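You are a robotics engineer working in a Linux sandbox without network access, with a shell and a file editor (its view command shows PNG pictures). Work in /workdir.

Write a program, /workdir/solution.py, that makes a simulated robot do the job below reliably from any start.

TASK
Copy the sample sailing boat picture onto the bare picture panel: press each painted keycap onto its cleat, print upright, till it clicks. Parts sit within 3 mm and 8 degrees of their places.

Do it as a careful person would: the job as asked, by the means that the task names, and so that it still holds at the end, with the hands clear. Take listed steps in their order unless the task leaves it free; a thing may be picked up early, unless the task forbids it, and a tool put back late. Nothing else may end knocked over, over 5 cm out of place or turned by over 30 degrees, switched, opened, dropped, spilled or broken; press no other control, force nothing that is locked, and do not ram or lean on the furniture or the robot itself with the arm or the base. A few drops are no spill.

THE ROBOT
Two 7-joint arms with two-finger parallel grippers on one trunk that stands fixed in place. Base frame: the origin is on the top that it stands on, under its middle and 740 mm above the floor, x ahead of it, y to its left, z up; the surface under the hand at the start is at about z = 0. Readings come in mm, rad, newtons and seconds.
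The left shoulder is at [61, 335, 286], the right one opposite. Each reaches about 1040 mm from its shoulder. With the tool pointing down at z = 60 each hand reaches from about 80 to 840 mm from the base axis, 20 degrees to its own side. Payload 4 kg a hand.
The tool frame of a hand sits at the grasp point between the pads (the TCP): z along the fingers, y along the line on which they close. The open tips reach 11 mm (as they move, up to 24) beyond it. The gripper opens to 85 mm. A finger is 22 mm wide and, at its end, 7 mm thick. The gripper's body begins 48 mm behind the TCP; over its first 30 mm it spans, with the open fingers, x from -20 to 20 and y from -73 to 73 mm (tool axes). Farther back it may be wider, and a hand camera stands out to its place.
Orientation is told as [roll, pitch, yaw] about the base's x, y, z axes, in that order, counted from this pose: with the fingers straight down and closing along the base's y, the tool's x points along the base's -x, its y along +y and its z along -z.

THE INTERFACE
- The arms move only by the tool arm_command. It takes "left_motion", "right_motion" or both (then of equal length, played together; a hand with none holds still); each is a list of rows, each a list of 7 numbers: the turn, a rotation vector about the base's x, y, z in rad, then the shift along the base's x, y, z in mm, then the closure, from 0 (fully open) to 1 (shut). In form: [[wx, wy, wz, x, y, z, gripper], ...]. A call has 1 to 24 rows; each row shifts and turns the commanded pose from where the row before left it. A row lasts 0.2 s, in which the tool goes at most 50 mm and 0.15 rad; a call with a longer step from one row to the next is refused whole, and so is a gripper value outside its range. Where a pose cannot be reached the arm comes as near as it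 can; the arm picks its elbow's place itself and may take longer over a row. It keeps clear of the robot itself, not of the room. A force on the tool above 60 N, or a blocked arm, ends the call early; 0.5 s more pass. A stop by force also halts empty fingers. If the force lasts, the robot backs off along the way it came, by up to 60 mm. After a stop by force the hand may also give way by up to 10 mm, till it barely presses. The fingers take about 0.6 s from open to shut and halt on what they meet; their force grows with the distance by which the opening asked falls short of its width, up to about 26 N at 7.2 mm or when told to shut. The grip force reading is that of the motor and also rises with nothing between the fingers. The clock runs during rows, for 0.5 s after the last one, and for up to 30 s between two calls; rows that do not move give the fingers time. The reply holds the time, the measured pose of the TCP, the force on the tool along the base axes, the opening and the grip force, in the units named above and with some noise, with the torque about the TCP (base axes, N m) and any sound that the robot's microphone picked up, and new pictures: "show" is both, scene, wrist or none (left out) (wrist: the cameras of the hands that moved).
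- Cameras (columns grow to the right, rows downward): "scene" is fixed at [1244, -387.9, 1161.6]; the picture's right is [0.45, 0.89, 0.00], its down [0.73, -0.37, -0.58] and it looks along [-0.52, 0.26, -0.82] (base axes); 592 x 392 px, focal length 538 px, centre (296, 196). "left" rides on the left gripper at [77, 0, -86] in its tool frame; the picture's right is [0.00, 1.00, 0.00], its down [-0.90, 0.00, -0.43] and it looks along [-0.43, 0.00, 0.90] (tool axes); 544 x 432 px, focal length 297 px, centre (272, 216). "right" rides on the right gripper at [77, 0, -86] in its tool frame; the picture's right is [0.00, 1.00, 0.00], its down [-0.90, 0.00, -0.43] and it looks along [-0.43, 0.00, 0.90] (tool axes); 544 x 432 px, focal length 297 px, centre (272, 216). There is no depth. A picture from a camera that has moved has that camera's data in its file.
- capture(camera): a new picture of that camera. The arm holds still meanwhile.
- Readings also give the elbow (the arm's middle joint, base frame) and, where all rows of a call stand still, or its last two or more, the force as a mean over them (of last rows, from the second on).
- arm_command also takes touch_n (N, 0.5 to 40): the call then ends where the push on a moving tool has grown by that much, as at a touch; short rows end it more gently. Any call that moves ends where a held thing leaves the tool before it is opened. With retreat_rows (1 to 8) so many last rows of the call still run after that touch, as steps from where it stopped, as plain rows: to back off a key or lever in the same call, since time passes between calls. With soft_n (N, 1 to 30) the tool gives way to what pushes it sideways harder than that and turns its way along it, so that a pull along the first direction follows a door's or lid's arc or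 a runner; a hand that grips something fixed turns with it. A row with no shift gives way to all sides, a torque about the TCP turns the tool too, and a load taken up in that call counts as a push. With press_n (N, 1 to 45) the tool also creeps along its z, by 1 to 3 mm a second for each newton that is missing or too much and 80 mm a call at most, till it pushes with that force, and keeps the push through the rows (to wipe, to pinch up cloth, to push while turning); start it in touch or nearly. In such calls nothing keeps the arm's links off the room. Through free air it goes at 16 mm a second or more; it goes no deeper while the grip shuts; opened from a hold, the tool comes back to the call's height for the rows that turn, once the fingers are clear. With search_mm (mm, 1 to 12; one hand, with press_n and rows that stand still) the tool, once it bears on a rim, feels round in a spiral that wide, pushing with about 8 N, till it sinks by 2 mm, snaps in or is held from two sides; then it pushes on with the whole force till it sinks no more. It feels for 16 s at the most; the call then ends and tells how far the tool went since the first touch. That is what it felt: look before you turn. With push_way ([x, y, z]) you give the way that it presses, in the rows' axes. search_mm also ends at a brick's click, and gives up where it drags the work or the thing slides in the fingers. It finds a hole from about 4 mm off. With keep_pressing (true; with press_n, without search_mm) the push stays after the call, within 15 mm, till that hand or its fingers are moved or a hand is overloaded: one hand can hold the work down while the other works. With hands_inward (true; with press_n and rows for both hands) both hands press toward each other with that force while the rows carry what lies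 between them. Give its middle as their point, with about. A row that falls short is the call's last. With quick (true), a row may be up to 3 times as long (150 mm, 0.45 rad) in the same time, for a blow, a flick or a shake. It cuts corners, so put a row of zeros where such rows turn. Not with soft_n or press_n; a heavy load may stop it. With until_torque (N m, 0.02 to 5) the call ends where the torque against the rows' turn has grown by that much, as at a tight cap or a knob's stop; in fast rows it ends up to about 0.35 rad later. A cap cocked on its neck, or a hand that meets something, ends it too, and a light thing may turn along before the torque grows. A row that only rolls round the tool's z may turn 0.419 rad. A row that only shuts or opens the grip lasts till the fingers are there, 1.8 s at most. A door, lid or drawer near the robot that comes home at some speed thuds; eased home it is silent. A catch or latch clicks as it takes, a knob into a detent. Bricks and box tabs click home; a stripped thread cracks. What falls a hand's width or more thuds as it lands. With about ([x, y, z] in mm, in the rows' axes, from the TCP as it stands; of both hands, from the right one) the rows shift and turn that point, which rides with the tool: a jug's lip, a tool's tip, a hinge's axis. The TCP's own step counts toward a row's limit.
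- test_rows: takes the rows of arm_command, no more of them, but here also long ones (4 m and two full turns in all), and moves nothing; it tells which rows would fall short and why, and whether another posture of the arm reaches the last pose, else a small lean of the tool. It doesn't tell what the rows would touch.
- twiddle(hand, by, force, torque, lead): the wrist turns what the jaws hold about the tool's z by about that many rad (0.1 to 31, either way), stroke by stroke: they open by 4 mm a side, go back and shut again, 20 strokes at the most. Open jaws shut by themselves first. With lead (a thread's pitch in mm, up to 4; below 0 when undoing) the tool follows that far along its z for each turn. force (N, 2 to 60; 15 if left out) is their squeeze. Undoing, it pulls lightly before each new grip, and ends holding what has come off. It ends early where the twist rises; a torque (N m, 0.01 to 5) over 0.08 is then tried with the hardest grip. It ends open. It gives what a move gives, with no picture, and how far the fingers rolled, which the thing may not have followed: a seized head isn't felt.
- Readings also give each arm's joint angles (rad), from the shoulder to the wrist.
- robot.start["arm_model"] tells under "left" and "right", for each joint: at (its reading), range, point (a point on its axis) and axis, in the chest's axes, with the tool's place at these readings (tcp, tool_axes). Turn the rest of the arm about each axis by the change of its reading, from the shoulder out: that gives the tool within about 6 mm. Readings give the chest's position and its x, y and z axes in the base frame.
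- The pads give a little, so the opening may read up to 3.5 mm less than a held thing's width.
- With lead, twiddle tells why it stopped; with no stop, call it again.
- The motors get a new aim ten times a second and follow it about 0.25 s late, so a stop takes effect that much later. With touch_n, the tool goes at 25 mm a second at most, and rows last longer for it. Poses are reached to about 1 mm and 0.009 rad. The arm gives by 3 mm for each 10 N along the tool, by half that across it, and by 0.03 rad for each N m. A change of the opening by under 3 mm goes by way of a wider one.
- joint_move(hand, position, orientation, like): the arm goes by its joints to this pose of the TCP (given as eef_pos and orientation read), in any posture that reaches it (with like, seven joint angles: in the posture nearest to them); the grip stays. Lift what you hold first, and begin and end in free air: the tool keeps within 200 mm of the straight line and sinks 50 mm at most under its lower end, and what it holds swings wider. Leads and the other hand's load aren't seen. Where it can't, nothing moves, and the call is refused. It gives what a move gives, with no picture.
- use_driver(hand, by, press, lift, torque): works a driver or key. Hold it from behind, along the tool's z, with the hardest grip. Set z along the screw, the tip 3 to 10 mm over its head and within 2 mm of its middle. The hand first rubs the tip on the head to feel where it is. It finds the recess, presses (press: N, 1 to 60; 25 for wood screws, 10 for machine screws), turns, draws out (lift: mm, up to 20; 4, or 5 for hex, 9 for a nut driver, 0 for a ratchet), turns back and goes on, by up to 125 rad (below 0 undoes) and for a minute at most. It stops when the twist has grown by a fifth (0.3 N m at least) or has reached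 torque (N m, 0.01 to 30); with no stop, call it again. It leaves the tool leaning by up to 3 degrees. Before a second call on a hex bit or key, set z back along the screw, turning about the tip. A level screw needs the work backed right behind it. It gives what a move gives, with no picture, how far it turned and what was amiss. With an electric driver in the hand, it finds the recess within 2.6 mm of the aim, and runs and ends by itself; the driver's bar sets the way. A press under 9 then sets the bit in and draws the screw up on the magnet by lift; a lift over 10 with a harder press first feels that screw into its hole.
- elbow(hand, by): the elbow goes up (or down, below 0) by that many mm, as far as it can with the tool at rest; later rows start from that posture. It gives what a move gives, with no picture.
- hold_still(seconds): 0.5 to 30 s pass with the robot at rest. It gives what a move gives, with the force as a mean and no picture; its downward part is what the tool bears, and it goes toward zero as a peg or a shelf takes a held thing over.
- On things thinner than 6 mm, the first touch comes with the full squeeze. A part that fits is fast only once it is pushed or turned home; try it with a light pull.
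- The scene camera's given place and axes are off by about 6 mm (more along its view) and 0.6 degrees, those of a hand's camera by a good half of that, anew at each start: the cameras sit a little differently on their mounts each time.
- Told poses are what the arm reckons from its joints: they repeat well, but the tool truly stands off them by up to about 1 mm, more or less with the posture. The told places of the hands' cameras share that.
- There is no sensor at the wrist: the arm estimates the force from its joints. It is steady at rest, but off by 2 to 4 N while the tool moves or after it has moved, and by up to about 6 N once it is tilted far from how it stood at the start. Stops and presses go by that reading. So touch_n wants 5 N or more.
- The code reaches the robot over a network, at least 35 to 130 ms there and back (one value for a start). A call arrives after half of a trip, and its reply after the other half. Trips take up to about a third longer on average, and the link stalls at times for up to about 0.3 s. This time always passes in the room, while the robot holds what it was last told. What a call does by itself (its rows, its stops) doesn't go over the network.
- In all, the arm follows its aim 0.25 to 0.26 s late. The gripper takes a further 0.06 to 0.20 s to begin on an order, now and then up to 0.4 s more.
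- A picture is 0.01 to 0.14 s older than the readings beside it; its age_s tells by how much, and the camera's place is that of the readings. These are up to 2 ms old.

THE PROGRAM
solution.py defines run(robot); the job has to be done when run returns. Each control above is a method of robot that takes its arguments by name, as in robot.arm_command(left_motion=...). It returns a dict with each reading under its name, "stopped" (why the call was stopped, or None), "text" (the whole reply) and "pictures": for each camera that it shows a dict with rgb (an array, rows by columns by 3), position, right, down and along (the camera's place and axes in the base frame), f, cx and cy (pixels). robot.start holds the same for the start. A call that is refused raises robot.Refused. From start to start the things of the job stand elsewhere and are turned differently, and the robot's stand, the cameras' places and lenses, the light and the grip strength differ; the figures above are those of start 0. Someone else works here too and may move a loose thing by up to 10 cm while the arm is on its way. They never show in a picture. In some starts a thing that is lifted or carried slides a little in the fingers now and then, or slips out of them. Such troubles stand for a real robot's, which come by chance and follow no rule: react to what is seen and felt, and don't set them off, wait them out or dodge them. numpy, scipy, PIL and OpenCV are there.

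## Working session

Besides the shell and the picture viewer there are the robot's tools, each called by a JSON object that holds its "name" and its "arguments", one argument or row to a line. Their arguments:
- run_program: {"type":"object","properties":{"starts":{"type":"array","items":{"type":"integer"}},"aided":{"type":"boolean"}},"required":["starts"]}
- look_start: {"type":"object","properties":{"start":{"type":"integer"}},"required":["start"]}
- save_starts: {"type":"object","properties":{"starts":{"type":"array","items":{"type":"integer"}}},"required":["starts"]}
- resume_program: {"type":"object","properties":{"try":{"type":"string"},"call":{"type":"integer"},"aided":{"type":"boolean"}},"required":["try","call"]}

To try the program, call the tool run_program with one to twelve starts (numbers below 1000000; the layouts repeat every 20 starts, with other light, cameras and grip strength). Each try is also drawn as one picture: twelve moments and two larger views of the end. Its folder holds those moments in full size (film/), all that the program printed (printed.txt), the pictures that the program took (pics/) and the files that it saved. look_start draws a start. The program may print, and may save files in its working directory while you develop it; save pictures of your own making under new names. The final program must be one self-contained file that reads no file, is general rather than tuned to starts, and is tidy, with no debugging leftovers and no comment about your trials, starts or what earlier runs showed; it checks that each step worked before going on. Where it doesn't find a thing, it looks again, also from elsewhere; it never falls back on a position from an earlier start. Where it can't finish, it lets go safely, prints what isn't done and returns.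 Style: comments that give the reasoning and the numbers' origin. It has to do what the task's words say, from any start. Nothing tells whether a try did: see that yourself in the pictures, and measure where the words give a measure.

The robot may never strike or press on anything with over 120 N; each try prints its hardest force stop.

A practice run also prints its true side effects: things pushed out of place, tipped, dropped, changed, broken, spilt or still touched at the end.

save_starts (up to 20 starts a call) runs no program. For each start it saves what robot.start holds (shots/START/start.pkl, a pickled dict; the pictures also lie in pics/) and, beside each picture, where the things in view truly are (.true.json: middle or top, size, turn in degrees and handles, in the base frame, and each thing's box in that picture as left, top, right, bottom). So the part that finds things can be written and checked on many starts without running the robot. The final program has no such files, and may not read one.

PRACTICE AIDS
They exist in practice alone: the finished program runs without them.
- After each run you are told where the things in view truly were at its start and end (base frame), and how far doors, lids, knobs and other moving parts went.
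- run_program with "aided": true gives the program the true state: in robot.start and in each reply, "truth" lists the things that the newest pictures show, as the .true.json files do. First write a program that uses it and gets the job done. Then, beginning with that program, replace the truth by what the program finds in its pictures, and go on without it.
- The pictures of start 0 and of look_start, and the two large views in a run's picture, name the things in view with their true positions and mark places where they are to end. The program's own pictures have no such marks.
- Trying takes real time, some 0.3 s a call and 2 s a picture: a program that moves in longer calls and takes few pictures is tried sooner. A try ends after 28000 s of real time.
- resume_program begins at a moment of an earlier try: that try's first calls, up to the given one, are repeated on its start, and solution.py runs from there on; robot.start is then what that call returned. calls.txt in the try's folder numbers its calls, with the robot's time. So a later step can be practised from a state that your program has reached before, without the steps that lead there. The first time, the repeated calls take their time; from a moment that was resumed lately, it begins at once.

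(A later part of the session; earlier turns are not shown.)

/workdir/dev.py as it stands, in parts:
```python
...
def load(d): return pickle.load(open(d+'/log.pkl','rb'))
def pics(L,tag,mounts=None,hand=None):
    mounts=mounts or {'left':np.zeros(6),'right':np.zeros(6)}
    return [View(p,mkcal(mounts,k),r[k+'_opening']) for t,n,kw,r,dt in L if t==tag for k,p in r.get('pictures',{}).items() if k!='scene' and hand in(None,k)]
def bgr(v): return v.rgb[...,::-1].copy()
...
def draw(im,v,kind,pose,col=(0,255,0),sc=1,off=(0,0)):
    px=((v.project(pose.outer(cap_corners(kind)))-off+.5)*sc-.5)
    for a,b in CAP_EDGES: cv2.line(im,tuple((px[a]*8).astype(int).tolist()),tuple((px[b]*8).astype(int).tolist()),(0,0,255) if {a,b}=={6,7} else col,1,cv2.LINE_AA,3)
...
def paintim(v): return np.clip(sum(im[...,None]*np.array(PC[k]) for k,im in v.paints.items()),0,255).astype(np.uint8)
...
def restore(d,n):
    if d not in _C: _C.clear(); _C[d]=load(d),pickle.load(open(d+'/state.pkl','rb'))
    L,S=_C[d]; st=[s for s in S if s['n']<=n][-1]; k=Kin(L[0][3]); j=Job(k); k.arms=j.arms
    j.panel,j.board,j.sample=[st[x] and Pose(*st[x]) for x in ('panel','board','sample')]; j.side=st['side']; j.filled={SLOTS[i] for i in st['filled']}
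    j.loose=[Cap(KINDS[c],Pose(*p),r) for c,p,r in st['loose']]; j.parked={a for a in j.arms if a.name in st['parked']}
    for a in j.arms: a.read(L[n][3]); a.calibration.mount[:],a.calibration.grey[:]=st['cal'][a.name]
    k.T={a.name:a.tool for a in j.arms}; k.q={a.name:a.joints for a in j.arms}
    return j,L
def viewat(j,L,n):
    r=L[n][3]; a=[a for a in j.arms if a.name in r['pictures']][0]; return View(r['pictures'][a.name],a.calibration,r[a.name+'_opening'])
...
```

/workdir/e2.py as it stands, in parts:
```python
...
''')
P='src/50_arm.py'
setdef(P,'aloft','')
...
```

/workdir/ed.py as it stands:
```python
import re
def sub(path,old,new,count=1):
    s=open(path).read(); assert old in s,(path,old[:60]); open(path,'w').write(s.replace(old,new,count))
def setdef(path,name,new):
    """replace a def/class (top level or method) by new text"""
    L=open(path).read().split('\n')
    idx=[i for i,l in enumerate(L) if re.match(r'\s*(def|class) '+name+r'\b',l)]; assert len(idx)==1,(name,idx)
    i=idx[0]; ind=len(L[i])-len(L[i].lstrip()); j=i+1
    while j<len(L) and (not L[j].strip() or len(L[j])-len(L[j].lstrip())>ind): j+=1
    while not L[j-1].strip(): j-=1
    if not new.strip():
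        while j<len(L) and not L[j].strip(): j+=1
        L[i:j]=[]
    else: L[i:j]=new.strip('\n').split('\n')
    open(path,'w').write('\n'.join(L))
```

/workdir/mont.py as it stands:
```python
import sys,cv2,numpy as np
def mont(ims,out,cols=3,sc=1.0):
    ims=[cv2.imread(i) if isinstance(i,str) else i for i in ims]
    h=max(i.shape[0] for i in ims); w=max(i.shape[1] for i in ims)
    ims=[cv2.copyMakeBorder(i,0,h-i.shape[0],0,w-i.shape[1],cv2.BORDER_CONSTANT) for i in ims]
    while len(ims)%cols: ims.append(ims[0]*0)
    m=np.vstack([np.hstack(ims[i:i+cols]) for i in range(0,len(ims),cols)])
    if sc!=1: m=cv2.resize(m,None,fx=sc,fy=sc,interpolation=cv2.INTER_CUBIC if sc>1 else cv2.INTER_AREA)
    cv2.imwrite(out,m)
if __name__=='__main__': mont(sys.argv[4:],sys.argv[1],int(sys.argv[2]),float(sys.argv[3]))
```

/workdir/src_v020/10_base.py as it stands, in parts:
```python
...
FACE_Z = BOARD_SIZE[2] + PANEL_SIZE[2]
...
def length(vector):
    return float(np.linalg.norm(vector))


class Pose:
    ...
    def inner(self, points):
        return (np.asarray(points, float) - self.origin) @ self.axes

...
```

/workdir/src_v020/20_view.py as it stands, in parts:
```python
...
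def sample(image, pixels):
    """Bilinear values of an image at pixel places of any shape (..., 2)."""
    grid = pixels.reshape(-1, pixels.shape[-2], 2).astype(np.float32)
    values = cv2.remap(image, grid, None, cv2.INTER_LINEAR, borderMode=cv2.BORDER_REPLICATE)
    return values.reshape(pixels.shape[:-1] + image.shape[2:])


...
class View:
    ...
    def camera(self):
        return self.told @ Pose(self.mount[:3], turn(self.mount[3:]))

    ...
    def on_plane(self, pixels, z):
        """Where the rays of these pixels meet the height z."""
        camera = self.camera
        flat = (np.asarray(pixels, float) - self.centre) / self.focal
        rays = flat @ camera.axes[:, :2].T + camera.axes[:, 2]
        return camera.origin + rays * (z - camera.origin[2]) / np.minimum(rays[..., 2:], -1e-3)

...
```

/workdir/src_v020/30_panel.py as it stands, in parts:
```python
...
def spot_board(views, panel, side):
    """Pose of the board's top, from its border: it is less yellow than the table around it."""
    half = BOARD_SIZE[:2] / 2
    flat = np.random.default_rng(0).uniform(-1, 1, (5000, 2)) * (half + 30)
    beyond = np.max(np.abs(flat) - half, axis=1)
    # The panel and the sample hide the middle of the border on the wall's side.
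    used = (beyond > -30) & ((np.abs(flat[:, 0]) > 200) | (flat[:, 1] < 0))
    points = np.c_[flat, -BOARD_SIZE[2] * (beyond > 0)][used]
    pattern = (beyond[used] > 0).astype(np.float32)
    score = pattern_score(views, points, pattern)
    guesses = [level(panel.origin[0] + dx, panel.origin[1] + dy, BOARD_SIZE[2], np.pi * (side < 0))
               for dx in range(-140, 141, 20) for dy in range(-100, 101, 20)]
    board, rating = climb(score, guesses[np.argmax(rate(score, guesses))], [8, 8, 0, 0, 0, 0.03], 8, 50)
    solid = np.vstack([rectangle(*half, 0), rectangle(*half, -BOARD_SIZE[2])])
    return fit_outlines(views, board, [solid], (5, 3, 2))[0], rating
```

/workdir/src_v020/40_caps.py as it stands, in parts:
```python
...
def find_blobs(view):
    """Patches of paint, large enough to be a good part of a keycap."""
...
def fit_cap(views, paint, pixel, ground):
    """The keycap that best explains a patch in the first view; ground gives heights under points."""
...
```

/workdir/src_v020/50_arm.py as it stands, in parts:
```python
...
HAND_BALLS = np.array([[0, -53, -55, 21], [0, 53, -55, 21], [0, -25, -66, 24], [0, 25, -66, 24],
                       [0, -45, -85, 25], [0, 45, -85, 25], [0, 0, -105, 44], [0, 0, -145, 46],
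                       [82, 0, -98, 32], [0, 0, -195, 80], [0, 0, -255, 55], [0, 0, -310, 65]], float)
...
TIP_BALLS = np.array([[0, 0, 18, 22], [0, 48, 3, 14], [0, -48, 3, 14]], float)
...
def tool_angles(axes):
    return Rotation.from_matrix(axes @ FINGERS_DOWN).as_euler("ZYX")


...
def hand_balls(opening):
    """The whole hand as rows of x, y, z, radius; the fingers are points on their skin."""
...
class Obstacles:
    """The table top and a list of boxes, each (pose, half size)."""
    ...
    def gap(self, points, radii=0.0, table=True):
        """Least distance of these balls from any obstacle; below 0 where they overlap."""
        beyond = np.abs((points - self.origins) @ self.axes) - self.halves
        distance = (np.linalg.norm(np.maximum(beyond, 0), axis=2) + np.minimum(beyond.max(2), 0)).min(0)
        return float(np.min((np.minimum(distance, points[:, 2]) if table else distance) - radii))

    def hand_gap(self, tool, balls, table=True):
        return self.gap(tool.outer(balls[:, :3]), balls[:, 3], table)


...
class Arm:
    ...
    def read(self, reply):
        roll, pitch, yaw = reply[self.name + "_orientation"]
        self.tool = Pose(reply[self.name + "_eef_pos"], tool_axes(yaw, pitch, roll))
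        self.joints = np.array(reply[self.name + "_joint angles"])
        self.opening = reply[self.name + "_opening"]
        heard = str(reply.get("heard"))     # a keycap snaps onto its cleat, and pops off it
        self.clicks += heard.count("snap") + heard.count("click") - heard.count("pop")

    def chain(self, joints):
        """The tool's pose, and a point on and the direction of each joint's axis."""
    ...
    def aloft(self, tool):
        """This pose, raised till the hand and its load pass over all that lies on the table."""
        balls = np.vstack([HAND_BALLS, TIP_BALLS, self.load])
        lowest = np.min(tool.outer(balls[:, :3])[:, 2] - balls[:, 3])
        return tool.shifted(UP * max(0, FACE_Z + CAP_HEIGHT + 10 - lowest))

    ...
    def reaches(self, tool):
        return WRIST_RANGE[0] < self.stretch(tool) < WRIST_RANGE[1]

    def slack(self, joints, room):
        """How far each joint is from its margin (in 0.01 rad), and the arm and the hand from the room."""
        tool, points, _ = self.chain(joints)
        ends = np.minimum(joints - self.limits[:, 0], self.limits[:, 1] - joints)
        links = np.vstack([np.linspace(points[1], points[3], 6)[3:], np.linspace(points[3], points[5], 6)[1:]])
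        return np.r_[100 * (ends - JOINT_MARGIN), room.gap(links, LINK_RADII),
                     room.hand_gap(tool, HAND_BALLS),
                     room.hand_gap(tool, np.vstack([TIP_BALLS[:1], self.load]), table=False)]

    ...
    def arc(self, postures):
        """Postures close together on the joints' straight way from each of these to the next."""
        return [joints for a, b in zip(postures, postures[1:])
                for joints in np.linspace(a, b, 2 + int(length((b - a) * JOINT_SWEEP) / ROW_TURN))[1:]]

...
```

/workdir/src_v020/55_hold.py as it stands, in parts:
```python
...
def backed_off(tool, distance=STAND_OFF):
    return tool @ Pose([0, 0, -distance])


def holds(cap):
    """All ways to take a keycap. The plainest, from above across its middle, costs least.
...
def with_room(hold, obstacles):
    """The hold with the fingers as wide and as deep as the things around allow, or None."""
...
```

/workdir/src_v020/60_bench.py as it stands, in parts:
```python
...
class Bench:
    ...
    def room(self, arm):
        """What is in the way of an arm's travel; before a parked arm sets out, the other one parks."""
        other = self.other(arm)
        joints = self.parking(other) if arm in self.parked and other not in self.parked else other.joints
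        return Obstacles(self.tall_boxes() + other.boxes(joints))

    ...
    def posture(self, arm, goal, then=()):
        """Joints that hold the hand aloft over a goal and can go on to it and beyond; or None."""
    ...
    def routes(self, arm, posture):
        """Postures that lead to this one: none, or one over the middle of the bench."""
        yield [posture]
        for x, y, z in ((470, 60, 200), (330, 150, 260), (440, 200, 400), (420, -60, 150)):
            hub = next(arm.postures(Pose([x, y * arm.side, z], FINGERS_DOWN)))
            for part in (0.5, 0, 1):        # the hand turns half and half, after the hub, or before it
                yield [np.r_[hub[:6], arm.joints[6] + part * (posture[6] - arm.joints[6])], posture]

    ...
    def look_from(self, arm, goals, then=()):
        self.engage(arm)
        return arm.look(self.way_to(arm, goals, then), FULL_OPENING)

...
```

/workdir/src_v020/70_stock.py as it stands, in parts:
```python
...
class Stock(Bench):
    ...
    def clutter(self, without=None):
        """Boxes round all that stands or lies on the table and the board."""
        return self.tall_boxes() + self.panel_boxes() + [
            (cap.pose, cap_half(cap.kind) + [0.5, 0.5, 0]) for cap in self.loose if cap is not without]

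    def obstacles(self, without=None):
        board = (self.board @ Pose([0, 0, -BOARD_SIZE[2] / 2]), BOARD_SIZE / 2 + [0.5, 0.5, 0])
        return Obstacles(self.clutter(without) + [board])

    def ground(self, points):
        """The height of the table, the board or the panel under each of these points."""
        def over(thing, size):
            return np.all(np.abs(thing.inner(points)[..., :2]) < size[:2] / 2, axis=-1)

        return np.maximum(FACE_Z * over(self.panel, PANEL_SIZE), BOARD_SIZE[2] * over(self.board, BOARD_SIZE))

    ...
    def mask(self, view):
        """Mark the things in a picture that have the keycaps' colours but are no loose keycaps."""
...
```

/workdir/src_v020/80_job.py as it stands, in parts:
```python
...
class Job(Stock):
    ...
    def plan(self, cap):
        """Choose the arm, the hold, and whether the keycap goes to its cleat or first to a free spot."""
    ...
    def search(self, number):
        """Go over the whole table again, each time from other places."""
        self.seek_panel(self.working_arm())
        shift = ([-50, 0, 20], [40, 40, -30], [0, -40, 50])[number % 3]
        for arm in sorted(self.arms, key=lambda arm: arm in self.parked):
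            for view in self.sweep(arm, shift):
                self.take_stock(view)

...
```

```bash
cd /workdir && sed -n 3,50p runs/020_start39/trace.txt | grep -v " feel " | cut -c1-170; cat > pv.py <<'EOF'
# pv.py RUN n1,n2.. : pictures with the listed loose caps drawn
exec(open('dev.py').read())
ims=[]
for arg in sys.argv[1:]:
    d,ns=arg.split(':'); d='runs/'+d
    for n in map(int,ns.split(',')):
        j,L=restore(d,n)
        while not L[n][3].get('pictures'): n-=1
        v=viewat(j,L,n); im=bgr(v)
        for c in j.loose:
            if v.camera.inner(c.pose.origin)[2]>50: draw(im,v,c.kind,c.pose)
        cv2.putText(im,'%s #%d'%(d[5:],n),(4,16),0,.5,(255,255,255),2); ims.append(im)
k=2 if len(ims)<=4 else 3; ims+=[ims[0]*0]*(-len(ims)%k); cv2.imwrite('m.png',np.vstack([np.hstack(ims[i:i+k]) for i in range(0,len(ims),k)]))
EOF
python pv.py 020_start39:43,56,157,280 020_start25:85 020_start31:10
```

```text
 113.7 #30 identify 1 brown X [278.4  43.3  15.5] yaw -37 tilt 0 r 0.61
 119.3 #31 identify 2 brown X [278.2  43.5  15.5] yaw -36 tilt 0 r 0.67
 136.0 #34 identify 2 brown X [278.2  43.4  15.5] yaw -36 tilt 0 r 0.72
 136.0 #34 study (brown X [278.2  43.4  15.5] yaw -36 tilt 0 r 0.72, (right, hold [143.7   0.    0. ] w 18 open 32 cost 0.00 grip [ 0.   0.  21.2], True))
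 143.7 #38 pick right [278.2  43.3  46.6] F [0.2 0.3 0.1] open 16.3
 152.7 #40    ! mount stopped in row 15 (right hand): the held thing left the tool; the commanded pose is now the measured one None
 152.7 #40 SETBACK in mount the right arm stopped: stopped in row 15 (right hand): the held thing left the tool; the commanded pose is now the measured one
 154.9 #42 recover right [618.4 -27.3 182.1] F [-0.6 -1.3 -1.2] open 85.2 [-0.1  0.2  0.1]
 158.7 #43 identify 1 white W [189.6  93.6  15.5] yaw 166 tilt 0 r 0.72
 170.2 #45 identify 2 white W [189.3  93.5  15.5] yaw 167 tilt 0 r 0.68
 188.6 #48 identify 2 white W [189.2  93.3  15.5] yaw 166 tilt 0 r 0.58
 188.6 #48 study (white W [189.2  93.3  15.5] yaw 166 tilt 0 r 0.58, (right, hold [166.   0.   0.] w 18 open 32 cost 0.00 grip [ 0.   0.  21.2], True))
 197.6 #52 pick right [189.1  93.2  47.1] F [-0.7  0.8 -1.7] open 16.3
 199.9 #53    ! mount stopped in row 9 (right hand): the held thing left the tool; the commanded pose is now the measured one None
 199.9 #53 SETBACK in mount the right arm stopped: stopped in row 9 (right hand): the held thing left the tool; the commanded pose is now the measured one
 202.9 #55 recover right [361.8 -22.9 182.6] F [ 0.5 -0.6 -0.3] open 85.2 [175.   -0.2  -0.1]
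 205.9 #56 identify 1 brown X [233.5 147.6   6.5] yaw 36 tilt 0 r 0.73
 210.5 #57 identify 2 brown X [233.5 147.6   6.5] yaw 36 tilt 0 r 0.69
 215.1 #58 identify 2 brown X [233.7 147.7   6.5] yaw 35 tilt 0 r 0.65
 215.1 #58 study (brown X [233.7 147.7   6.5] yaw 35 tilt 0 r 0.65, (right, hold [-144.7    0.     0. ] w 18 open 32 cost 0.00 grip [ 0.   0.  21.2], True))
 222.9 #62 pick right [234.1 147.2  37.4] F [-0.5 -0.6  1.1] open 16.3
 228.3 #63 track_panel True [529.9 -69.6] 179.84
 228.3 #63 fit_held [-0.5  0.  23.1] zx 0.0 -> ([-0.9  0.  23.1] zx -0.0, 0.49) TRUE [-0.5 -0.  24.4] tilt 4
 231.8 #65 touch_down (0, 0) h 3.1 right [599.3 -26.7  63.7] F [-0.4  0.8  2.4] open 14.8
 236.6 #69 touch_down (0, 3.5) h 7.5 right [598.9 -29.6  68.1] F [-1.8  1.7  1. ] open 14.8
 238.1 #70 track_panel True [530. -70.] 179.88
 238.1 #70 fit_held [-0.9  0.  24.6] zx -0.0 -> ([-1.9  0.  24.6] zx -0.6, 0.49) TRUE [-0.5 -0.4 25.2] tilt 0
 242.9 #73 touch_down (0, 0) h 1.9 right [598.7 -26.3  64. ] F [-0.5  0.1  0.5] open 14.8
 250.8 #79    ! press  snap
 251.6 #80 press brown X@-70,-44 True h 0.4
 252.8 #81 track_panel True [529.8 -69.6] 179.85
 252.8 #81 seen_on brown X@-70,-44 off [-0.4 -0.1  0. ] r 0.42
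 252.8 #81 advance ok filled 1 loose 17

 255.5 #82 identify 1 None
 255.5 #82 SETBACK in study the red R is not where it was seen
 258.6 #84 recover right [443.8 208.4 182.5] F [-1.   0.1  0.7] open 85.2 [ 0.  -0.1 -0.1]
 261.3 #85 identify 1 red R [486.6 156.3   6.5] yaw 28 tilt 0 r 0.74
```

View /workdir/m.png

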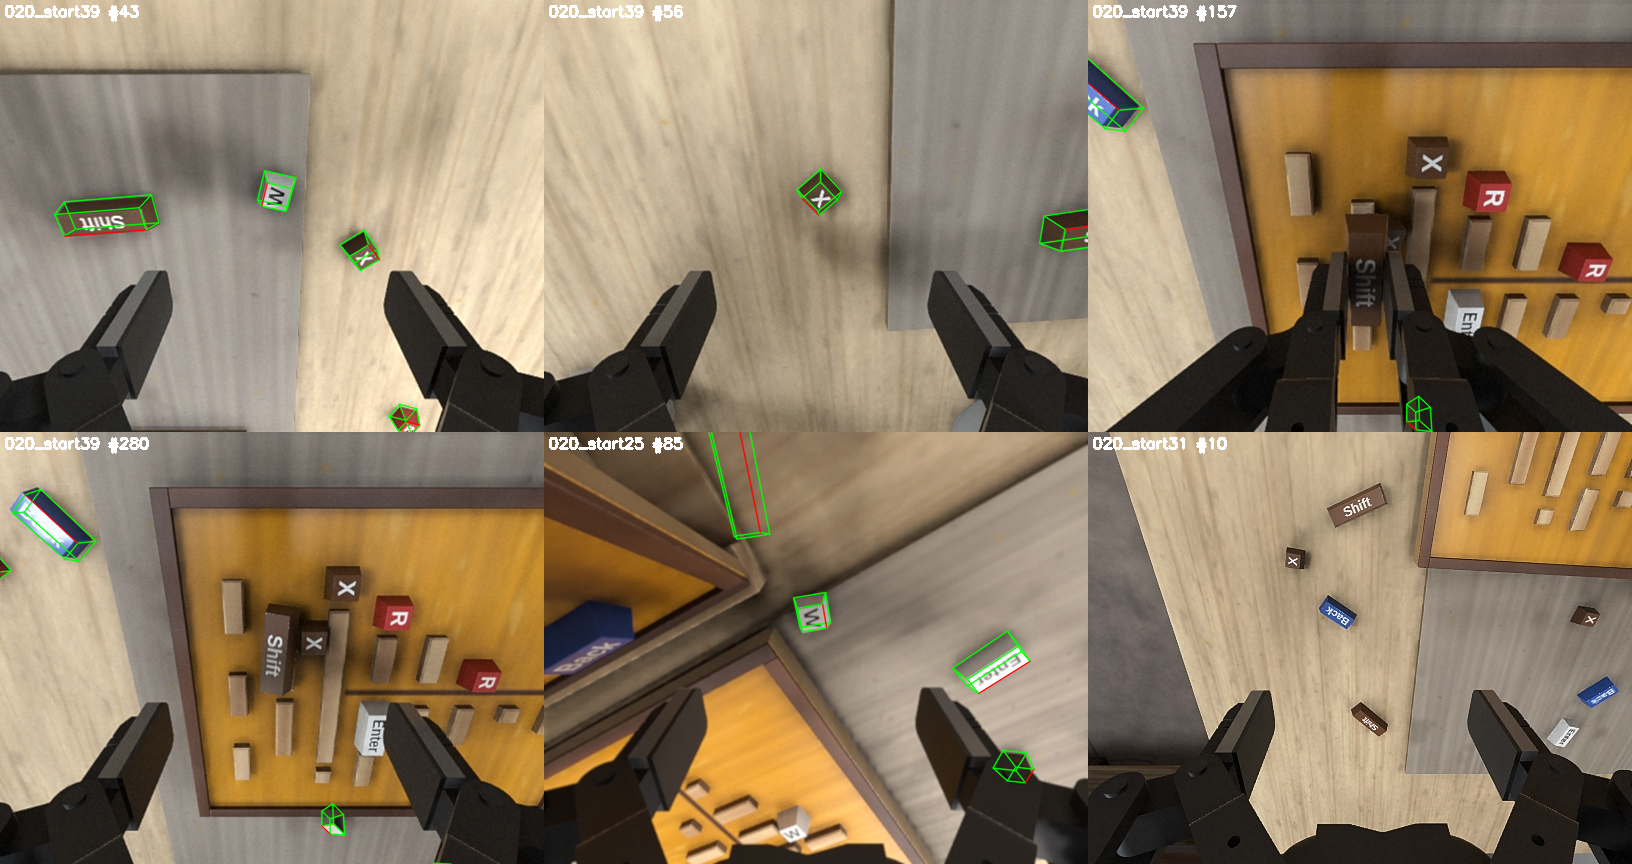

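```bash
cd /workdir && cat > t25.py <<'EOF'
exec(open('dev.py').read())
j,L=restore('runs/020_start25',413)
print('sample',j.sample.origin,np.degrees(j.sample.yaw),'panel',j.panel.origin)
for c in j.loose: print(c.kind.name,c.pose.origin,round(np.degrees(c.pose.yaw)),round(c.rating,2))
cap=min(j.loose,key=lambda c:length(c.pose.origin-[659,203,15])); ob=j.obstacles(cap); boxes=j.clutter(cap)
n=0
for h in sorted(holds(cap),key=lambda h:h.cost):
    w=with_room(h,ob); n+=1
    if n<6 or w:
        g=[round(Obstacles([b]).hand_gap(h.tool,hand_balls(h.opening+5),False),1) for b in boxes]
        print(np.degrees(tool_angles(h.tool.axes)).round(),round(h.cost,2),bool(w),[(i,x) for i,x in enumerate(g) if x<2],[ (a.reaches(h.tool), j.posture(a,backed_off(h.tool),[h.tool,a.aloft(h.tool)]) is not None) for a in j.arms])
    if n>40: break
j,L=restore('runs/020_start31',39)
V=[viewat(j,L,i) for i in range(len(L)) if L[i][0]=='sweep' and L[i][3].get('pictures')]
print(j.panel.origin,np.degrees(j.panel.yaw))
for W in (V[:10],V[10:]):
    b,r=spot_board(W,j.panel,j.side); print(b.origin,np.degrees(b.yaw),r)
for d in sorted(glob.glob('runs/0[12][90]_*')):
    if d.endswith('31'): continue
    j,L=restore(d,40); V=[viewat(j,L,i) for i in range(40) if L[i][0]=='sweep' and L[i][3].get('pictures')]
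    b,r=spot_board(V,j.panel,j.side); print(d,b.origin,round(np.degrees(b.yaw),1),round(r,2),j.sample.origin.round())
EOF
python t25.py; sed -n '/^def pattern_score/,/^def panel_score/p' src/30_panel.py; grep -B4 "no way for" runs/020_start{22,32}/trace.txt -h | cut -c1-200
```

```text
sample [529.74 305.95 155.  ] -2.2908085361360078 panel [520.22  69.07  31.  ]
brown space bar [672.79 307.38   6.5 ] -112 0.6
white W [658.89 203.05  15.5 ] -112 0.53
[-22.   0.   0.] 0.0 True [] [(True, False), (False, False)]
[-112.    0.    0.] 0.0 False [(3, -3.7), (4, -3.1), (7, -3.4), (9, -2.3), (11, -2.3)] [(True, False), (False, False)]
[68.  0.  0.] 0.0 False [(3, -3.7), (4, -3.1), (7, -3.4), (9, -2.3), (11, -2.3)] [(True, False), (False, False)]
[158.   0.   0.] 0.0 True [] [(True, False), (False, False)]
[-22.   0.   0.] 0.15 True [] [(True, False), (False, False)]
[-22.   0.   0.] 0.15 True [(7, 1.7), (9, 1.3)] [(True, False), (False, False)]
[158.   0.   0.] 0.15 True [(7, 1.7), (9, 1.3)] [(True, False), (False, False)]
[158.   0.   0.] 0.15 True [] [(True, False), (False, False)]
[-22.  11.   0.] 0.2 True [] [(True, False), (False, False)]
[158. -11.   0.] 0.2 True [] [(True, False), (False, False)]
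[-22.   0.   0.] 0.3 True [] [(True, False), (False, False)]
[158.   0.   0.] 0.3 True [] [(True, False), (False, False)]
[-22.  11.   0.] 0.35 True [] [(True, False), (False, False)]
[-22.  11.   0.] 0.35 True [(7, 1.7)] [(True, False), (False, False)]
[-22.  20.   0.] 0.35 True [(7, 1.9)] [(False, False), (False, False)]
[519.07  20.    31.  ] -3.062237563416735
[519.01  50.19   9.  ] 0.25751453520788087 0.33867733192771793
[520.2   40.84   9.  ] 1.7649746670983082 0.3247774584918036
runs/019_start0 [519.42  52.3    9.  ] -0.1 0.68 [488. 311. 155.]
runs/019_start1 [526.98  46.74   9.  ] 0.3 0.63 [518. 304. 155.]
runs/019_start15 [529.05 -49.98   9.  ] -180.0 0.64 [ 554. -307.  155.]
runs/019_start3 [518.97  51.57   9.  ] 0.0 0.64 [518. 312. 155.]
runs/019_start7 [517.8  -51.47   9.  ] -179.5 0.61 [ 526. -307.  155.]
runs/019_start8 [527.72 -49.98   9.  ] -180.0 0.77 [ 511. -307.  155.]
runs/020_start22 [478.77 -50.91   9.  ] 179.9 0.75 [ 478. -308.  155.]
runs/020_start24 [479.4  -51.04   9.  ] 180.0 0.72 [ 480. -303.  155.]
runs/020_start25 [519.13  50.85   9.  ] 0.0 0.76 [530. 306. 155.]
runs/020_start26 [518.8   50.41   9.  ] -0.0 0.76 [474. 306. 155.]
runs/020_start29 [519.35  51.67   9.  ] -0.0 0.75 [511. 302. 155.]
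runs/020_start30 [519.33  51.55   9.  ] -0.1 0.78 [522. 311. 155.]
runs/020_start32 [518.68  50.37   9.  ] -0.0 0.78 [522. 305. 155.]
runs/020_start33 [479.09 -50.05   9.  ] 180.0 0.71 [ 396. -302.  155.]
runs/020_start36 [519.67  50.86   9.  ] 0.0 0.69 [523. 311. 155.]
runs/020_start37 [480.42 -50.48   9.  ] 180.0 0.71 [ 453. -310.  155.]
runs/020_start39 [529.54 -51.1    9.  ] -179.9 0.66 [ 534. -320.  155.]
def pattern_score(views, points, pattern):
    """Rates poses of a thing by how well the yellowness at its points follows a pattern."""
    def score(origins, axes):
        total = weight = 0
        for view in views:
            pixels = project_many(view, origins, axes, points)
            seen = view.shows(pixels)
            total += seen.mean(1) * correlation(sample(view.yellowness, pixels), pattern, seen, 5.0)
            weight += seen.mean(1)
        return total / np.maximum(weight, 0.3)      # a glimpse of a corner proves little

    return score


def panel_score(views, filled):
 177.6 #54 SETBACK in study the red R is not where it was seen
 180.9 #56 recover right [230.9 140.8 181.8] F [-0.4 -1.1 -0.7] open 85.2 [0.  0.3 0.1]
 184.2 #57 identify 1 red R [274.1 135.3   6.5] yaw 11 tilt 0 r 0.73
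 188.7 #58 identify 2 red R [274.  135.3   6.5] yaw 11 tilt 0 r 0.70
 188.7 #58 SETBACK in study no way for the right arm
--
 240.7 #94 seen_on brown X@-70,-44 off [ 0.2 -0.3  0. ] r 0.43
 240.7 #94 advance ok filled 3 loose 17

 243.1 #95 identify 1 blue Back [373.4 199.7  15.5] yaw -127 tilt 0 r 0.84
 243.1 #95 SETBACK in study no way for the left arm
```

```bash
cd /workdir && sed -n 1,135p src/20_view.py
```

```text
# ---------------------------------------------------------------------------------------------
# Pictures
# ---------------------------------------------------------------------------------------------

FINGER_ROW = 244                # the fingers fill a hand camera's picture from this row down
PALM_ROW = 406                  # and between them the gripper's body does from this one
FINGER_DEPTH = 132.0            # distance of the fingertips along that camera's axis


def sample(image, pixels):
    """Bilinear values of an image at pixel places of any shape (..., 2)."""
    grid = pixels.reshape(-1, pixels.shape[-2], 2).astype(np.float32)
    values = cv2.remap(image, grid, None, cv2.INTER_LINEAR, borderMode=cv2.BORDER_REPLICATE)
    return values.reshape(pixels.shape[:-1] + image.shape[2:])


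def ramp(values, low, high):
    return np.clip((values - low) / (high - low), 0, 1)


class Calibration:
    """What has been learnt about a camera. All its views share this, so it corrects them all."""

    def __init__(self):
        self.mount = np.zeros(6)    # shift and turn off its told place, in its own axes
        self.grey = np.zeros(2)     # the redness and blueness with which it shows the board


class View:
    """A picture with its camera; for a hand camera, with the opening of the fingers in it."""

    def __init__(self, picture, calibration, opening=None):
        self.rgb = np.ascontiguousarray(picture["rgb"], np.uint8)
        self.told = Pose(picture["position"],
                         np.column_stack([picture[k] for k in ("right", "down", "along")]))
        self.focal = picture["f"]
        self.centre = np.array([picture["cx"], picture["cy"]]) - 0.5    # as an array index
        self.mount, self.grey = calibration.mount, calibration.grey
        self.opening = opening
        self.known = np.zeros(self.rgb.shape[:2], np.uint8)

    @property
    def camera(self):
        return self.told @ Pose(self.mount[:3], turn(self.mount[3:]))

    def project(self, points):
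        local = self.camera.inner(points)
        return self.centre + self.focal * local[..., :2] / np.maximum(local[..., 2:], 1.0)

    def on_plane(self, pixels, z):
        """Where the rays of these pixels meet the height z."""
        camera = self.camera
        flat = (np.asarray(pixels, float) - self.centre) / self.focal
        rays = flat @ camera.axes[:, :2].T + camera.axes[:, 2]
        return camera.origin + rays * (z - camera.origin[2]) / np.minimum(rays[..., 2:], -1e-3)

    def shows(self, pixels, margin=2):
        """Which pixels lie in the picture and are not covered by the camera's own hand."""
        u, v = pixels[..., 0], pixels[..., 1]
        height, width = self.rgb.shape[:2]
        inside = (u > margin) & (u < width - 1 - margin) & (v > margin) & (v < height - 5 - margin)
        if self.opening is None:
            return inside
        between = self.focal * (self.opening / 2 - 1) / FINGER_DEPTH - margin
        middle = self.centre[0] - self.focal * self.mount[0] / FINGER_DEPTH
        top = FINGER_ROW - self.focal * self.mount[1] / FINGER_DEPTH - margin
        aside = np.abs(u - middle)
        # Outward of each finger its linkage falls away at about 30 degrees.
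        return inside & np.where(aside < between, v < PALM_ROW - margin,
                                 v < top + 0.55 * np.maximum(aside - between - 45, 0))

    @cached_property
    def yellowness(self):
        """Green less blue: high on the orange face, middling on the table, low on all else."""
        rgb = self.rgb.astype(np.float32)
        return cv2.GaussianBlur(rgb[..., 1] - rgb[..., 2], (0, 0), 0.7)

    @cached_property
    def tones(self):
        """Brightness, redness and blueness as logarithms, so that shade changes only the first."""
        red, green, blue = cv2.split(np.log(cv2.GaussianBlur(self.rgb + np.float32(10), (0, 0), 0.7)))
        return (red + green + blue) / 3, red - green, blue - green

    @cached_property
    def paints(self):
        """For each paint, how much each pixel looks like it, from 0 to 1.

        Against the board, (redness, blueness) is (0.04, -0.1) on the table, (-0.07, 0.07) on white,
        (0.22, -0.14) on brown, (0.8, 0) on red, (-0.35, 0.6) on blue and (-0.6, -0.4) on green.
        """
        red, blue = self.tones[1] - float(self.grey[0]), self.tones[2] - float(self.grey[1])
        likeness = {
            "blue": ramp(blue, 0.15, 0.3),
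            "green": ramp(red + blue, -0.12, -0.35) * ramp(red, -0.08, -0.2),
            "red": ramp(red + 0.5 * blue, 0.22, 0.42),
            "brown": (ramp(red + 0.6 * blue, 0.03, 0.09) * ramp(red, 0.48, 0.36)
                      * ramp(np.abs(blue + 0.11), 0.31, 0.21)),
            "white": ramp(blue - red, 0.015, 0.09) * ramp(blue, 0.25, 0.16) * ramp(red, -0.25, -0.16)}
        covered = (self.known > 0) | ~self.shows(np.dstack(np.indices(red.shape)[::-1]), 0)
        return {paint: np.where(covered, np.minimum(image, 0.4), image)
                for paint, image in likeness.items()}

    @cached_property
    def creases(self):
        """Products (uu, uv, vv) of the picture's slopes, scaled to 1 on the crest of a clear edge."""
        products = 0
        for tone, weight in zip(self.tones, (1, 1.5, 1.5)):
            u, v = (cv2.Sobel(tone, -1, *order, scale=weight / 8) for order in ((1, 0), (0, 1)))
            products = products + np.dstack([u * u, u * v, v * v])
        crest = cv2.dilate(products[..., 0] + products[..., 2], np.ones((5, 5), np.uint8))
        return products / (crest + 0.025 ** 2)[..., None]       # wood grain slopes less than that

    def mark_known(self, corners):
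        """Note where a known convex thing shows, so that it isn't taken for a loose keycap."""
        ahead = corners[self.camera.inner(corners)[:, 2] > 5]
        if len(ahead) > 2:
            cv2.fillConvexPoly(self.known, cv2.convexHull(self.project(ahead).round().astype(np.int32)), 1)


Edges = namedtuple("Edges", "points normals found share")


def find_outlines(view, pose, solids, reach):
    """Look for the outlines of convex solids on yellower ground, within reach pixels.

    Gives points on the solids, the outline's normals there, the pixels where the edge truly
    is, and the share of the visible outline that was found.
    """
    points, normals = [], []
    for corners in solids:
        pixels = view.project(pose.outer(corners))
        hull = cv2.convexHull(pixels.astype(np.float32), returnPoints=False)[:, 0]
        for a, b in zip(hull, np.roll(hull, -1)):
            along = pixels[b] - pixels[a]
            count = min(int(length(along) / 4) - 1, 150)
```

```bash
cd /workdir && cat > e4.py <<'EOF'
from ed import *
P='src/50_arm.py'
sub(P,'''room.hand_gap(tool, HAND_BALLS),
                     room.hand_gap(tool, np.vstack([TIP_BALLS[:1], self.load]), table=False)]''','''room.hand_gap(tool, HAND_BALLS), room.hand_gap(tool, self.load, table=False)]''')
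sub(P,'''        return float(np.min((np.minimum(distance, points[:, 2]) if table else distance) - radii))''','''        if table:
            distance = np.minimum(distance, points[:, 2])
        return float(np.min(distance - radii, initial=np.inf))''')
P='src/30_panel.py'
sub(P,'''    # The panel and the sample hide the middle of the border on the wall's side.
    used = (beyond > -30) & ((np.abs(flat[:, 0]) > 200) | (flat[:, 1] < 0))''','''    # The panel and the sample may hide the middle of the long sides.
    used = (beyond > -30) & (np.abs(flat[:, 0]) > 220)''')
EOF
python e4.py; cat > t25.py <<'EOF'
exec(open('dev.py').read())
for d,n,p in (('25',413,[659,203,15]),('32',95,[373,200,15]),('22',58,[274,135,6])):
    j,L=restore('runs/020_start'+d,n)
    cap=min(j.loose,key=lambda c:length(c.pose.origin-p)); arm,h,direct=j.plan(cap); print(d,cap.pose.origin,arm.name,np.degrees(tool_angles(h.tool.axes)),direct,arm.joints,arm.tool.origin)
    try: j.look_from(arm,[backed_off(h.tool)],[h.tool,arm.aloft(h.tool)])
    except Setback as e:
        q=j.posture(arm,backed_off(h.tool),[h.tool,arm.aloft(h.tool)]); print(e,q); room=j.room(arm); print(arm.slack(arm.joints,room))
        for route in j.routes(arm,q):
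            A=arm.arc([arm.joints,*route]); print(np.min([arm.slack(x,room) for x in A],0),max(arm.aloft(t).origin[2]-t.origin[2] for x in A for t in arm.chain(x)[:1]))
for d in ['runs/020_start31','runs/019_start1','runs/019_start7','runs/020_start33']:
    j,L=restore(d,29); V=[viewat(j,L,i) for i in range(29) if L[i][0]=='sweep' and L[i][3].get('pictures')]
    b,r=spot_board(V,j.panel,j.side); print(d,b.origin,round(np.degrees(b.yaw),1),round(r,2),j.sample.origin.round())
ims=[]
for n in (42,81,280):
    j,L=restore('runs/020_start39',n); v=viewat(j,L,n); j.mask(v); im=bgr(v); pi=paintim(v)
    for b in find_blobs(v):
        cv2.polylines(pi,[b.hull],True,(0,255,255))
        if j.ground(v.on_plane(b.pixel,38))==FACE_Z:
            c=fit_cap([v],b.paint,b.pixel,j.ground); draw(im,v,c.kind,c.pose); print(n,c.kind.name,c.pose.origin,round(c.rating,2))
    ims.append(np.vstack([im,pi]))
cv2.imwrite('m.png',np.hstack(ims))
EOF
python t25.py
```

```text
25 [658.89 203.05  15.5 ] left [-22.31   0.     0.  ] False [ 0.42  0.99  0.5   1.04 -0.45  1.21 -2.53] [674.5 193.2  86.1]
32 [373.43 199.71  15.5 ] left [52.98  0.    0.  ] True [-0.11  0.55 -0.62  2.11  0.53  0.64  1.74] [388.7 208.8  86. ]
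no way for the left arm [0.39 0.42 0.   2.16 0.   0.56 1.83]
[286.83 156.91 235.43  33.67  89.3   40.7  123.03   2.5   26.33    inf]
[258.42 158.08 241.07  29.18  94.09  33.11 114.78  12.66  31.37    inf] 11.36293669091934
[239.47 157.08 239.31  29.18  92.59  33.11 114.78  11.9   23.81    inf] 4.7996653586620965
[239.47 157.08 239.31  29.18  92.59  33.11 114.78  11.9   23.94    inf] 4.799665903426941
[239.47 157.08 239.31  29.18  92.59  33.11 114.78  11.9   23.68    inf] 4.799664812628208
[239.04 159.74 239.31  29.18  92.59  33.11 114.78  12.57  29.42    inf] 0.339261254700304
[239.04 159.74 239.31  29.18  92.59  33.11 114.78  12.57  29.55    inf] 0.3392617856015505
[239.04 159.74 239.31  29.18  92.59  33.11 114.78  12.57  29.29    inf] 0.33926072065355584
[258.42 159.04 239.31  29.18  92.59  33.11 114.78   9.05  15.57    inf] 3.252929047903308e-06
[258.42 159.04 239.31  29.18  92.59  33.11 114.78   9.05  15.8     inf] 3.252929047903308e-06
[258.42 159.04 239.31  29.18  92.59  33.11 114.78   9.05  15.33    inf] 3.252929047903308e-06
[215.15 145.62 238.53  29.18  91.93  33.11 114.78  12.49  26.04    inf] 7.178475079427159
[215.15 145.62 238.53  29.18  91.93  33.11 114.78  12.49  26.14    inf] 7.178475488531802
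[215.15 145.62 238.53  29.18  91.93  33.11 114.78  12.49  25.94    inf] 7.178474670144595
22 [273.98 135.28   6.5 ] right [10.85  0.    0.  ] True [ 0.68  0.96 -0.89  1.5   0.8   1.08  2.96] [272.9 153.1  76.5]
no way for the right arm [ 1.14  0.7   0.    1.57 -0.    0.87  2.19]
[229.03 115.91 208.93  95.47  62.1   84.7    0.93 138.76 110.47    inf]
[183.76 117.74 215.25  88.04  67.81  63.76   6.44  39.92  95.09    inf] 31.19495440412227
[183.76 119.56 216.31  88.04  68.76  63.76   4.15  39.92 113.04    inf] 14.564384937973074
[183.76 119.89 216.98  88.04  69.36  63.76   0.93  39.92 113.39    inf] 14.225314346086648
[183.76 119.28 215.74  88.04  68.25  63.76   6.87  39.92 112.77    inf] 14.839807344622102
[183.76 120.99 214.14  53.19  66.8   63.76   3.2   39.92 118.63    inf] 8.426677888137377
[183.76 121.31 214.46  53.19  67.09  63.76   0.93  39.92 119.17    inf] 7.847388587847959
[183.76 120.99 214.14  53.19  66.8   63.76   5.47  39.92 118.6     inf] 8.426681111855387
[183.76 120.6  214.46  88.04  67.09  35.31   3.34  39.92 120.88    inf] 3.4839520057811626
[183.76 120.6  214.46  88.04  67.09  35.31   0.93  39.92 120.88    inf] 3.483951750164067
[183.76 120.33 214.14  88.04  66.8   35.31   5.47  39.92 120.88    inf] 4.348693509170289
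[183.76 118.61 216.98  88.04  69.36  63.76   4.44  39.92 108.85    inf] 18.950548951231596
[183.76 118.88 217.78  88.04  70.09  63.76   0.93  39.92 108.82    inf] 19.005686330270777
[183.76 118.39 216.31  88.04  68.76  63.76   7.36  39.92 108.57    inf] 18.889672820298784
runs/020_start31 [519.21  51.51   9.  ] -0.0 0.74 [529. 311. 155.]
runs/019_start1 [527.15  46.99   9.  ] 0.2 0.74 [518. 304. 155.]
runs/019_start7 [517.99 -51.55   9.  ] -179.5 0.74 [ 526. -307.  155.]
runs/020_start33 [478.98 -50.06   9.  ] 180.0 0.71 [ 396. -302.  155.]
42 brown X [564.94  -4.37  37.5 ] 0.28
81 brown X [564.74  -4.75  37.5 ] 0.35
280 brown Shift [497.78 -62.51  37.5 ] 0.01
280 brown Shift [561.72   8.56  38.73] 0.23
```

View /workdir/m.png

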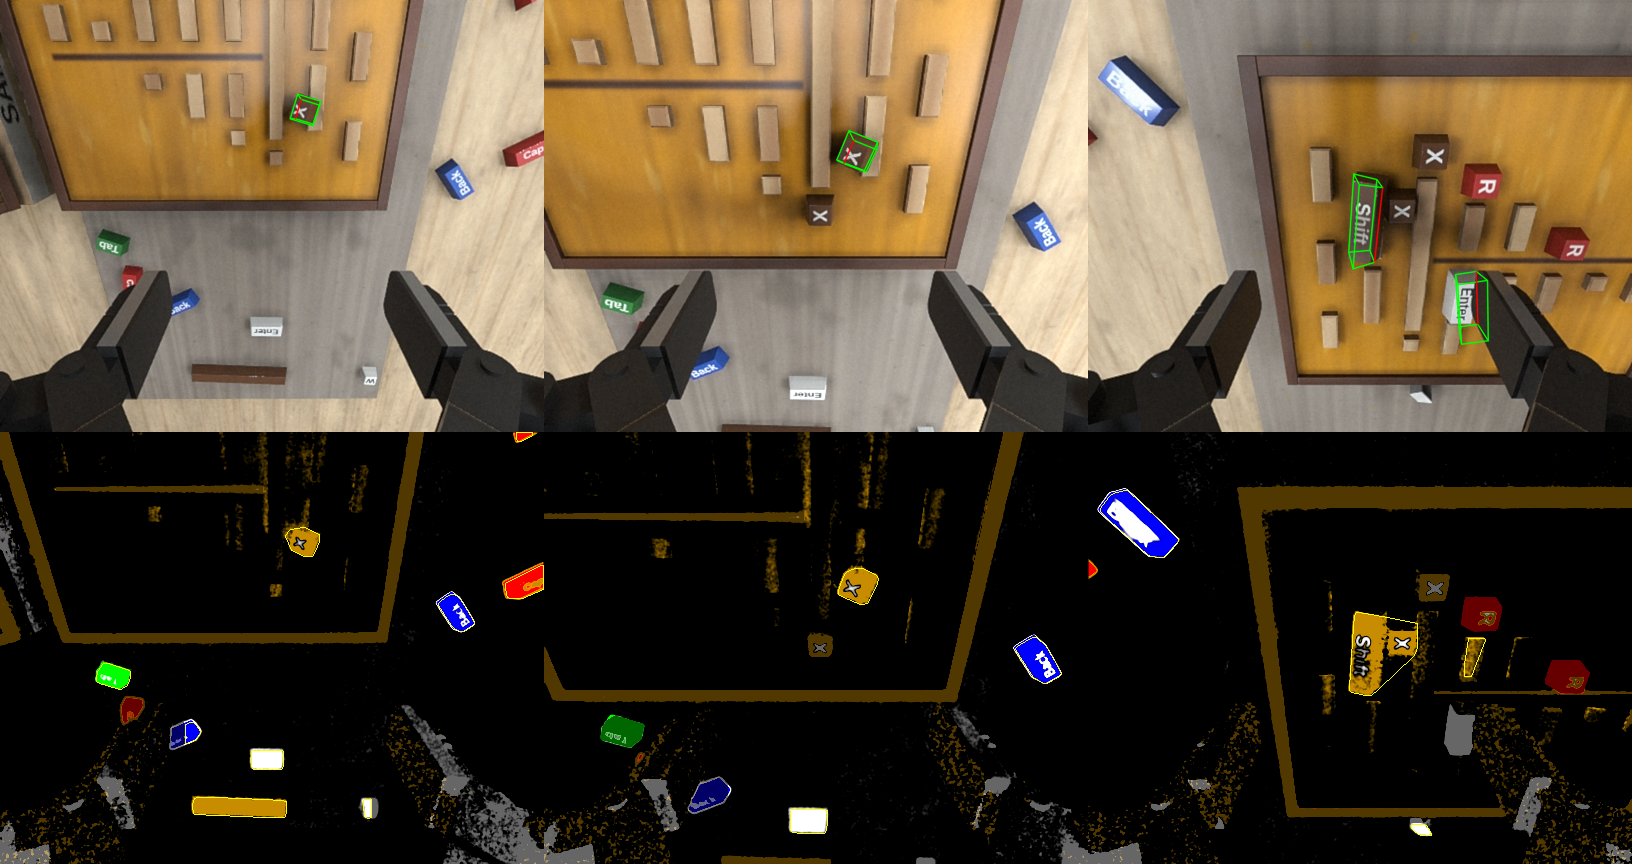

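```bash
cd /workdir; cat > t26.py <<'EOF'
# setbacks with context, and moves of caps that were far from the hand
exec(open('dev.py').read())
import re
for d in sorted(glob.glob(sys.argv[1])):
    L=load(d); old=None; ev=[]
    for i,(t,n,kw,r,dt) in enumerate(L):
        tr=r.get('truth')
        if tr and old and len(tr)==len(old):
            for k,(a,b) in enumerate(zip(old,tr)):
                if length(np.subtract(a['centre'],b['centre']))>5 and a['centre'][2]<24 and b['centre'][2]<24 and abs(a['centre'][2]-b['centre'][2])<3 and a['size']==b['size']: ev.append((i,'moved %s %s -> %s (%s)'%(a['name'].split()[0],a['centre'],b['centre'],t)))
        old=tr or old
    ev=ev[:6]
    for line in open(d+'/trace.txt'):
        if 'SETBACK' in line: ev.append((int(re.search(r'#(\d+)',line)[1]),line.split('SETBACK')[1].strip()[:70]))
    print(d,*['\n   %d %s'%e for e in sorted(ev)[:9]])
EOF
python t26.py 'runs/020_start[23][0239]'; grep -h touch_down runs/019*/trace.txt runs/020_start[23][0-8]/trace.txt runs/020_start29/trace.txt | awk '{h=$7; k=$4$5; print k, (h<3?"in":"out")}' | sort | uniq -c
```

```text
runs/020_start22 
   54 in study the red R is not where it was seen 
   54 moved square [196.0, 141.0, 7.0] -> [274.0, 136.0, 7.0] (study) 
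   58 in study no way for the right arm 
   349 in study the white Enter is not where it was seen
runs/020_start29 
   66 moved square [731.0, 147.0, 16.0] -> [723.0, 58.0, 16.0] (pick) 
   68 in pick the fingers missed the red R 
   441 in study the brown space bar is not where it was seen
runs/020_start30 
   30 in study the red R is not where it was seen 
   84 in mount the left arm stopped: stopped in row 8 (left hand): the held  
   362 in mount the left arm stopped: stopped in row 13 (left hand): the held
runs/020_start32 
   95 in study no way for the left arm 
   344 in study the white W is not where it was seen
runs/020_start33 
   30 in study the white W is not where it was seen 
   150 in mount the right arm stopped: stopped in row 11 (right hand): the he 
   369 in study the white Enter is not where it was seen
runs/020_start39 
   40 in mount the right arm stopped: stopped in row 15 (right hand): the he 
   53 in mount the right arm stopped: stopped in row 9 (right hand): the hel 
   82 in study the red R is not where it was seen 
   82 moved square [409.0, 209.0, 7.0] -> [471.0, 202.0, 7.0] (study) 
   83 moved square [471.0, 202.0, 7.0] -> [502.0, 198.0, 7.0] (recover) 
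   206 in mount the brown Shift does not go onto its cleat 
   277 in mount the brown Shift is not home 
   280 in study the white W is not where it was seen 
   446 in mount the brown Shift does not sit in the fingers as it should
    302 (0,0) in
      1 (0,0) out
      1 (0,3.5) out
```

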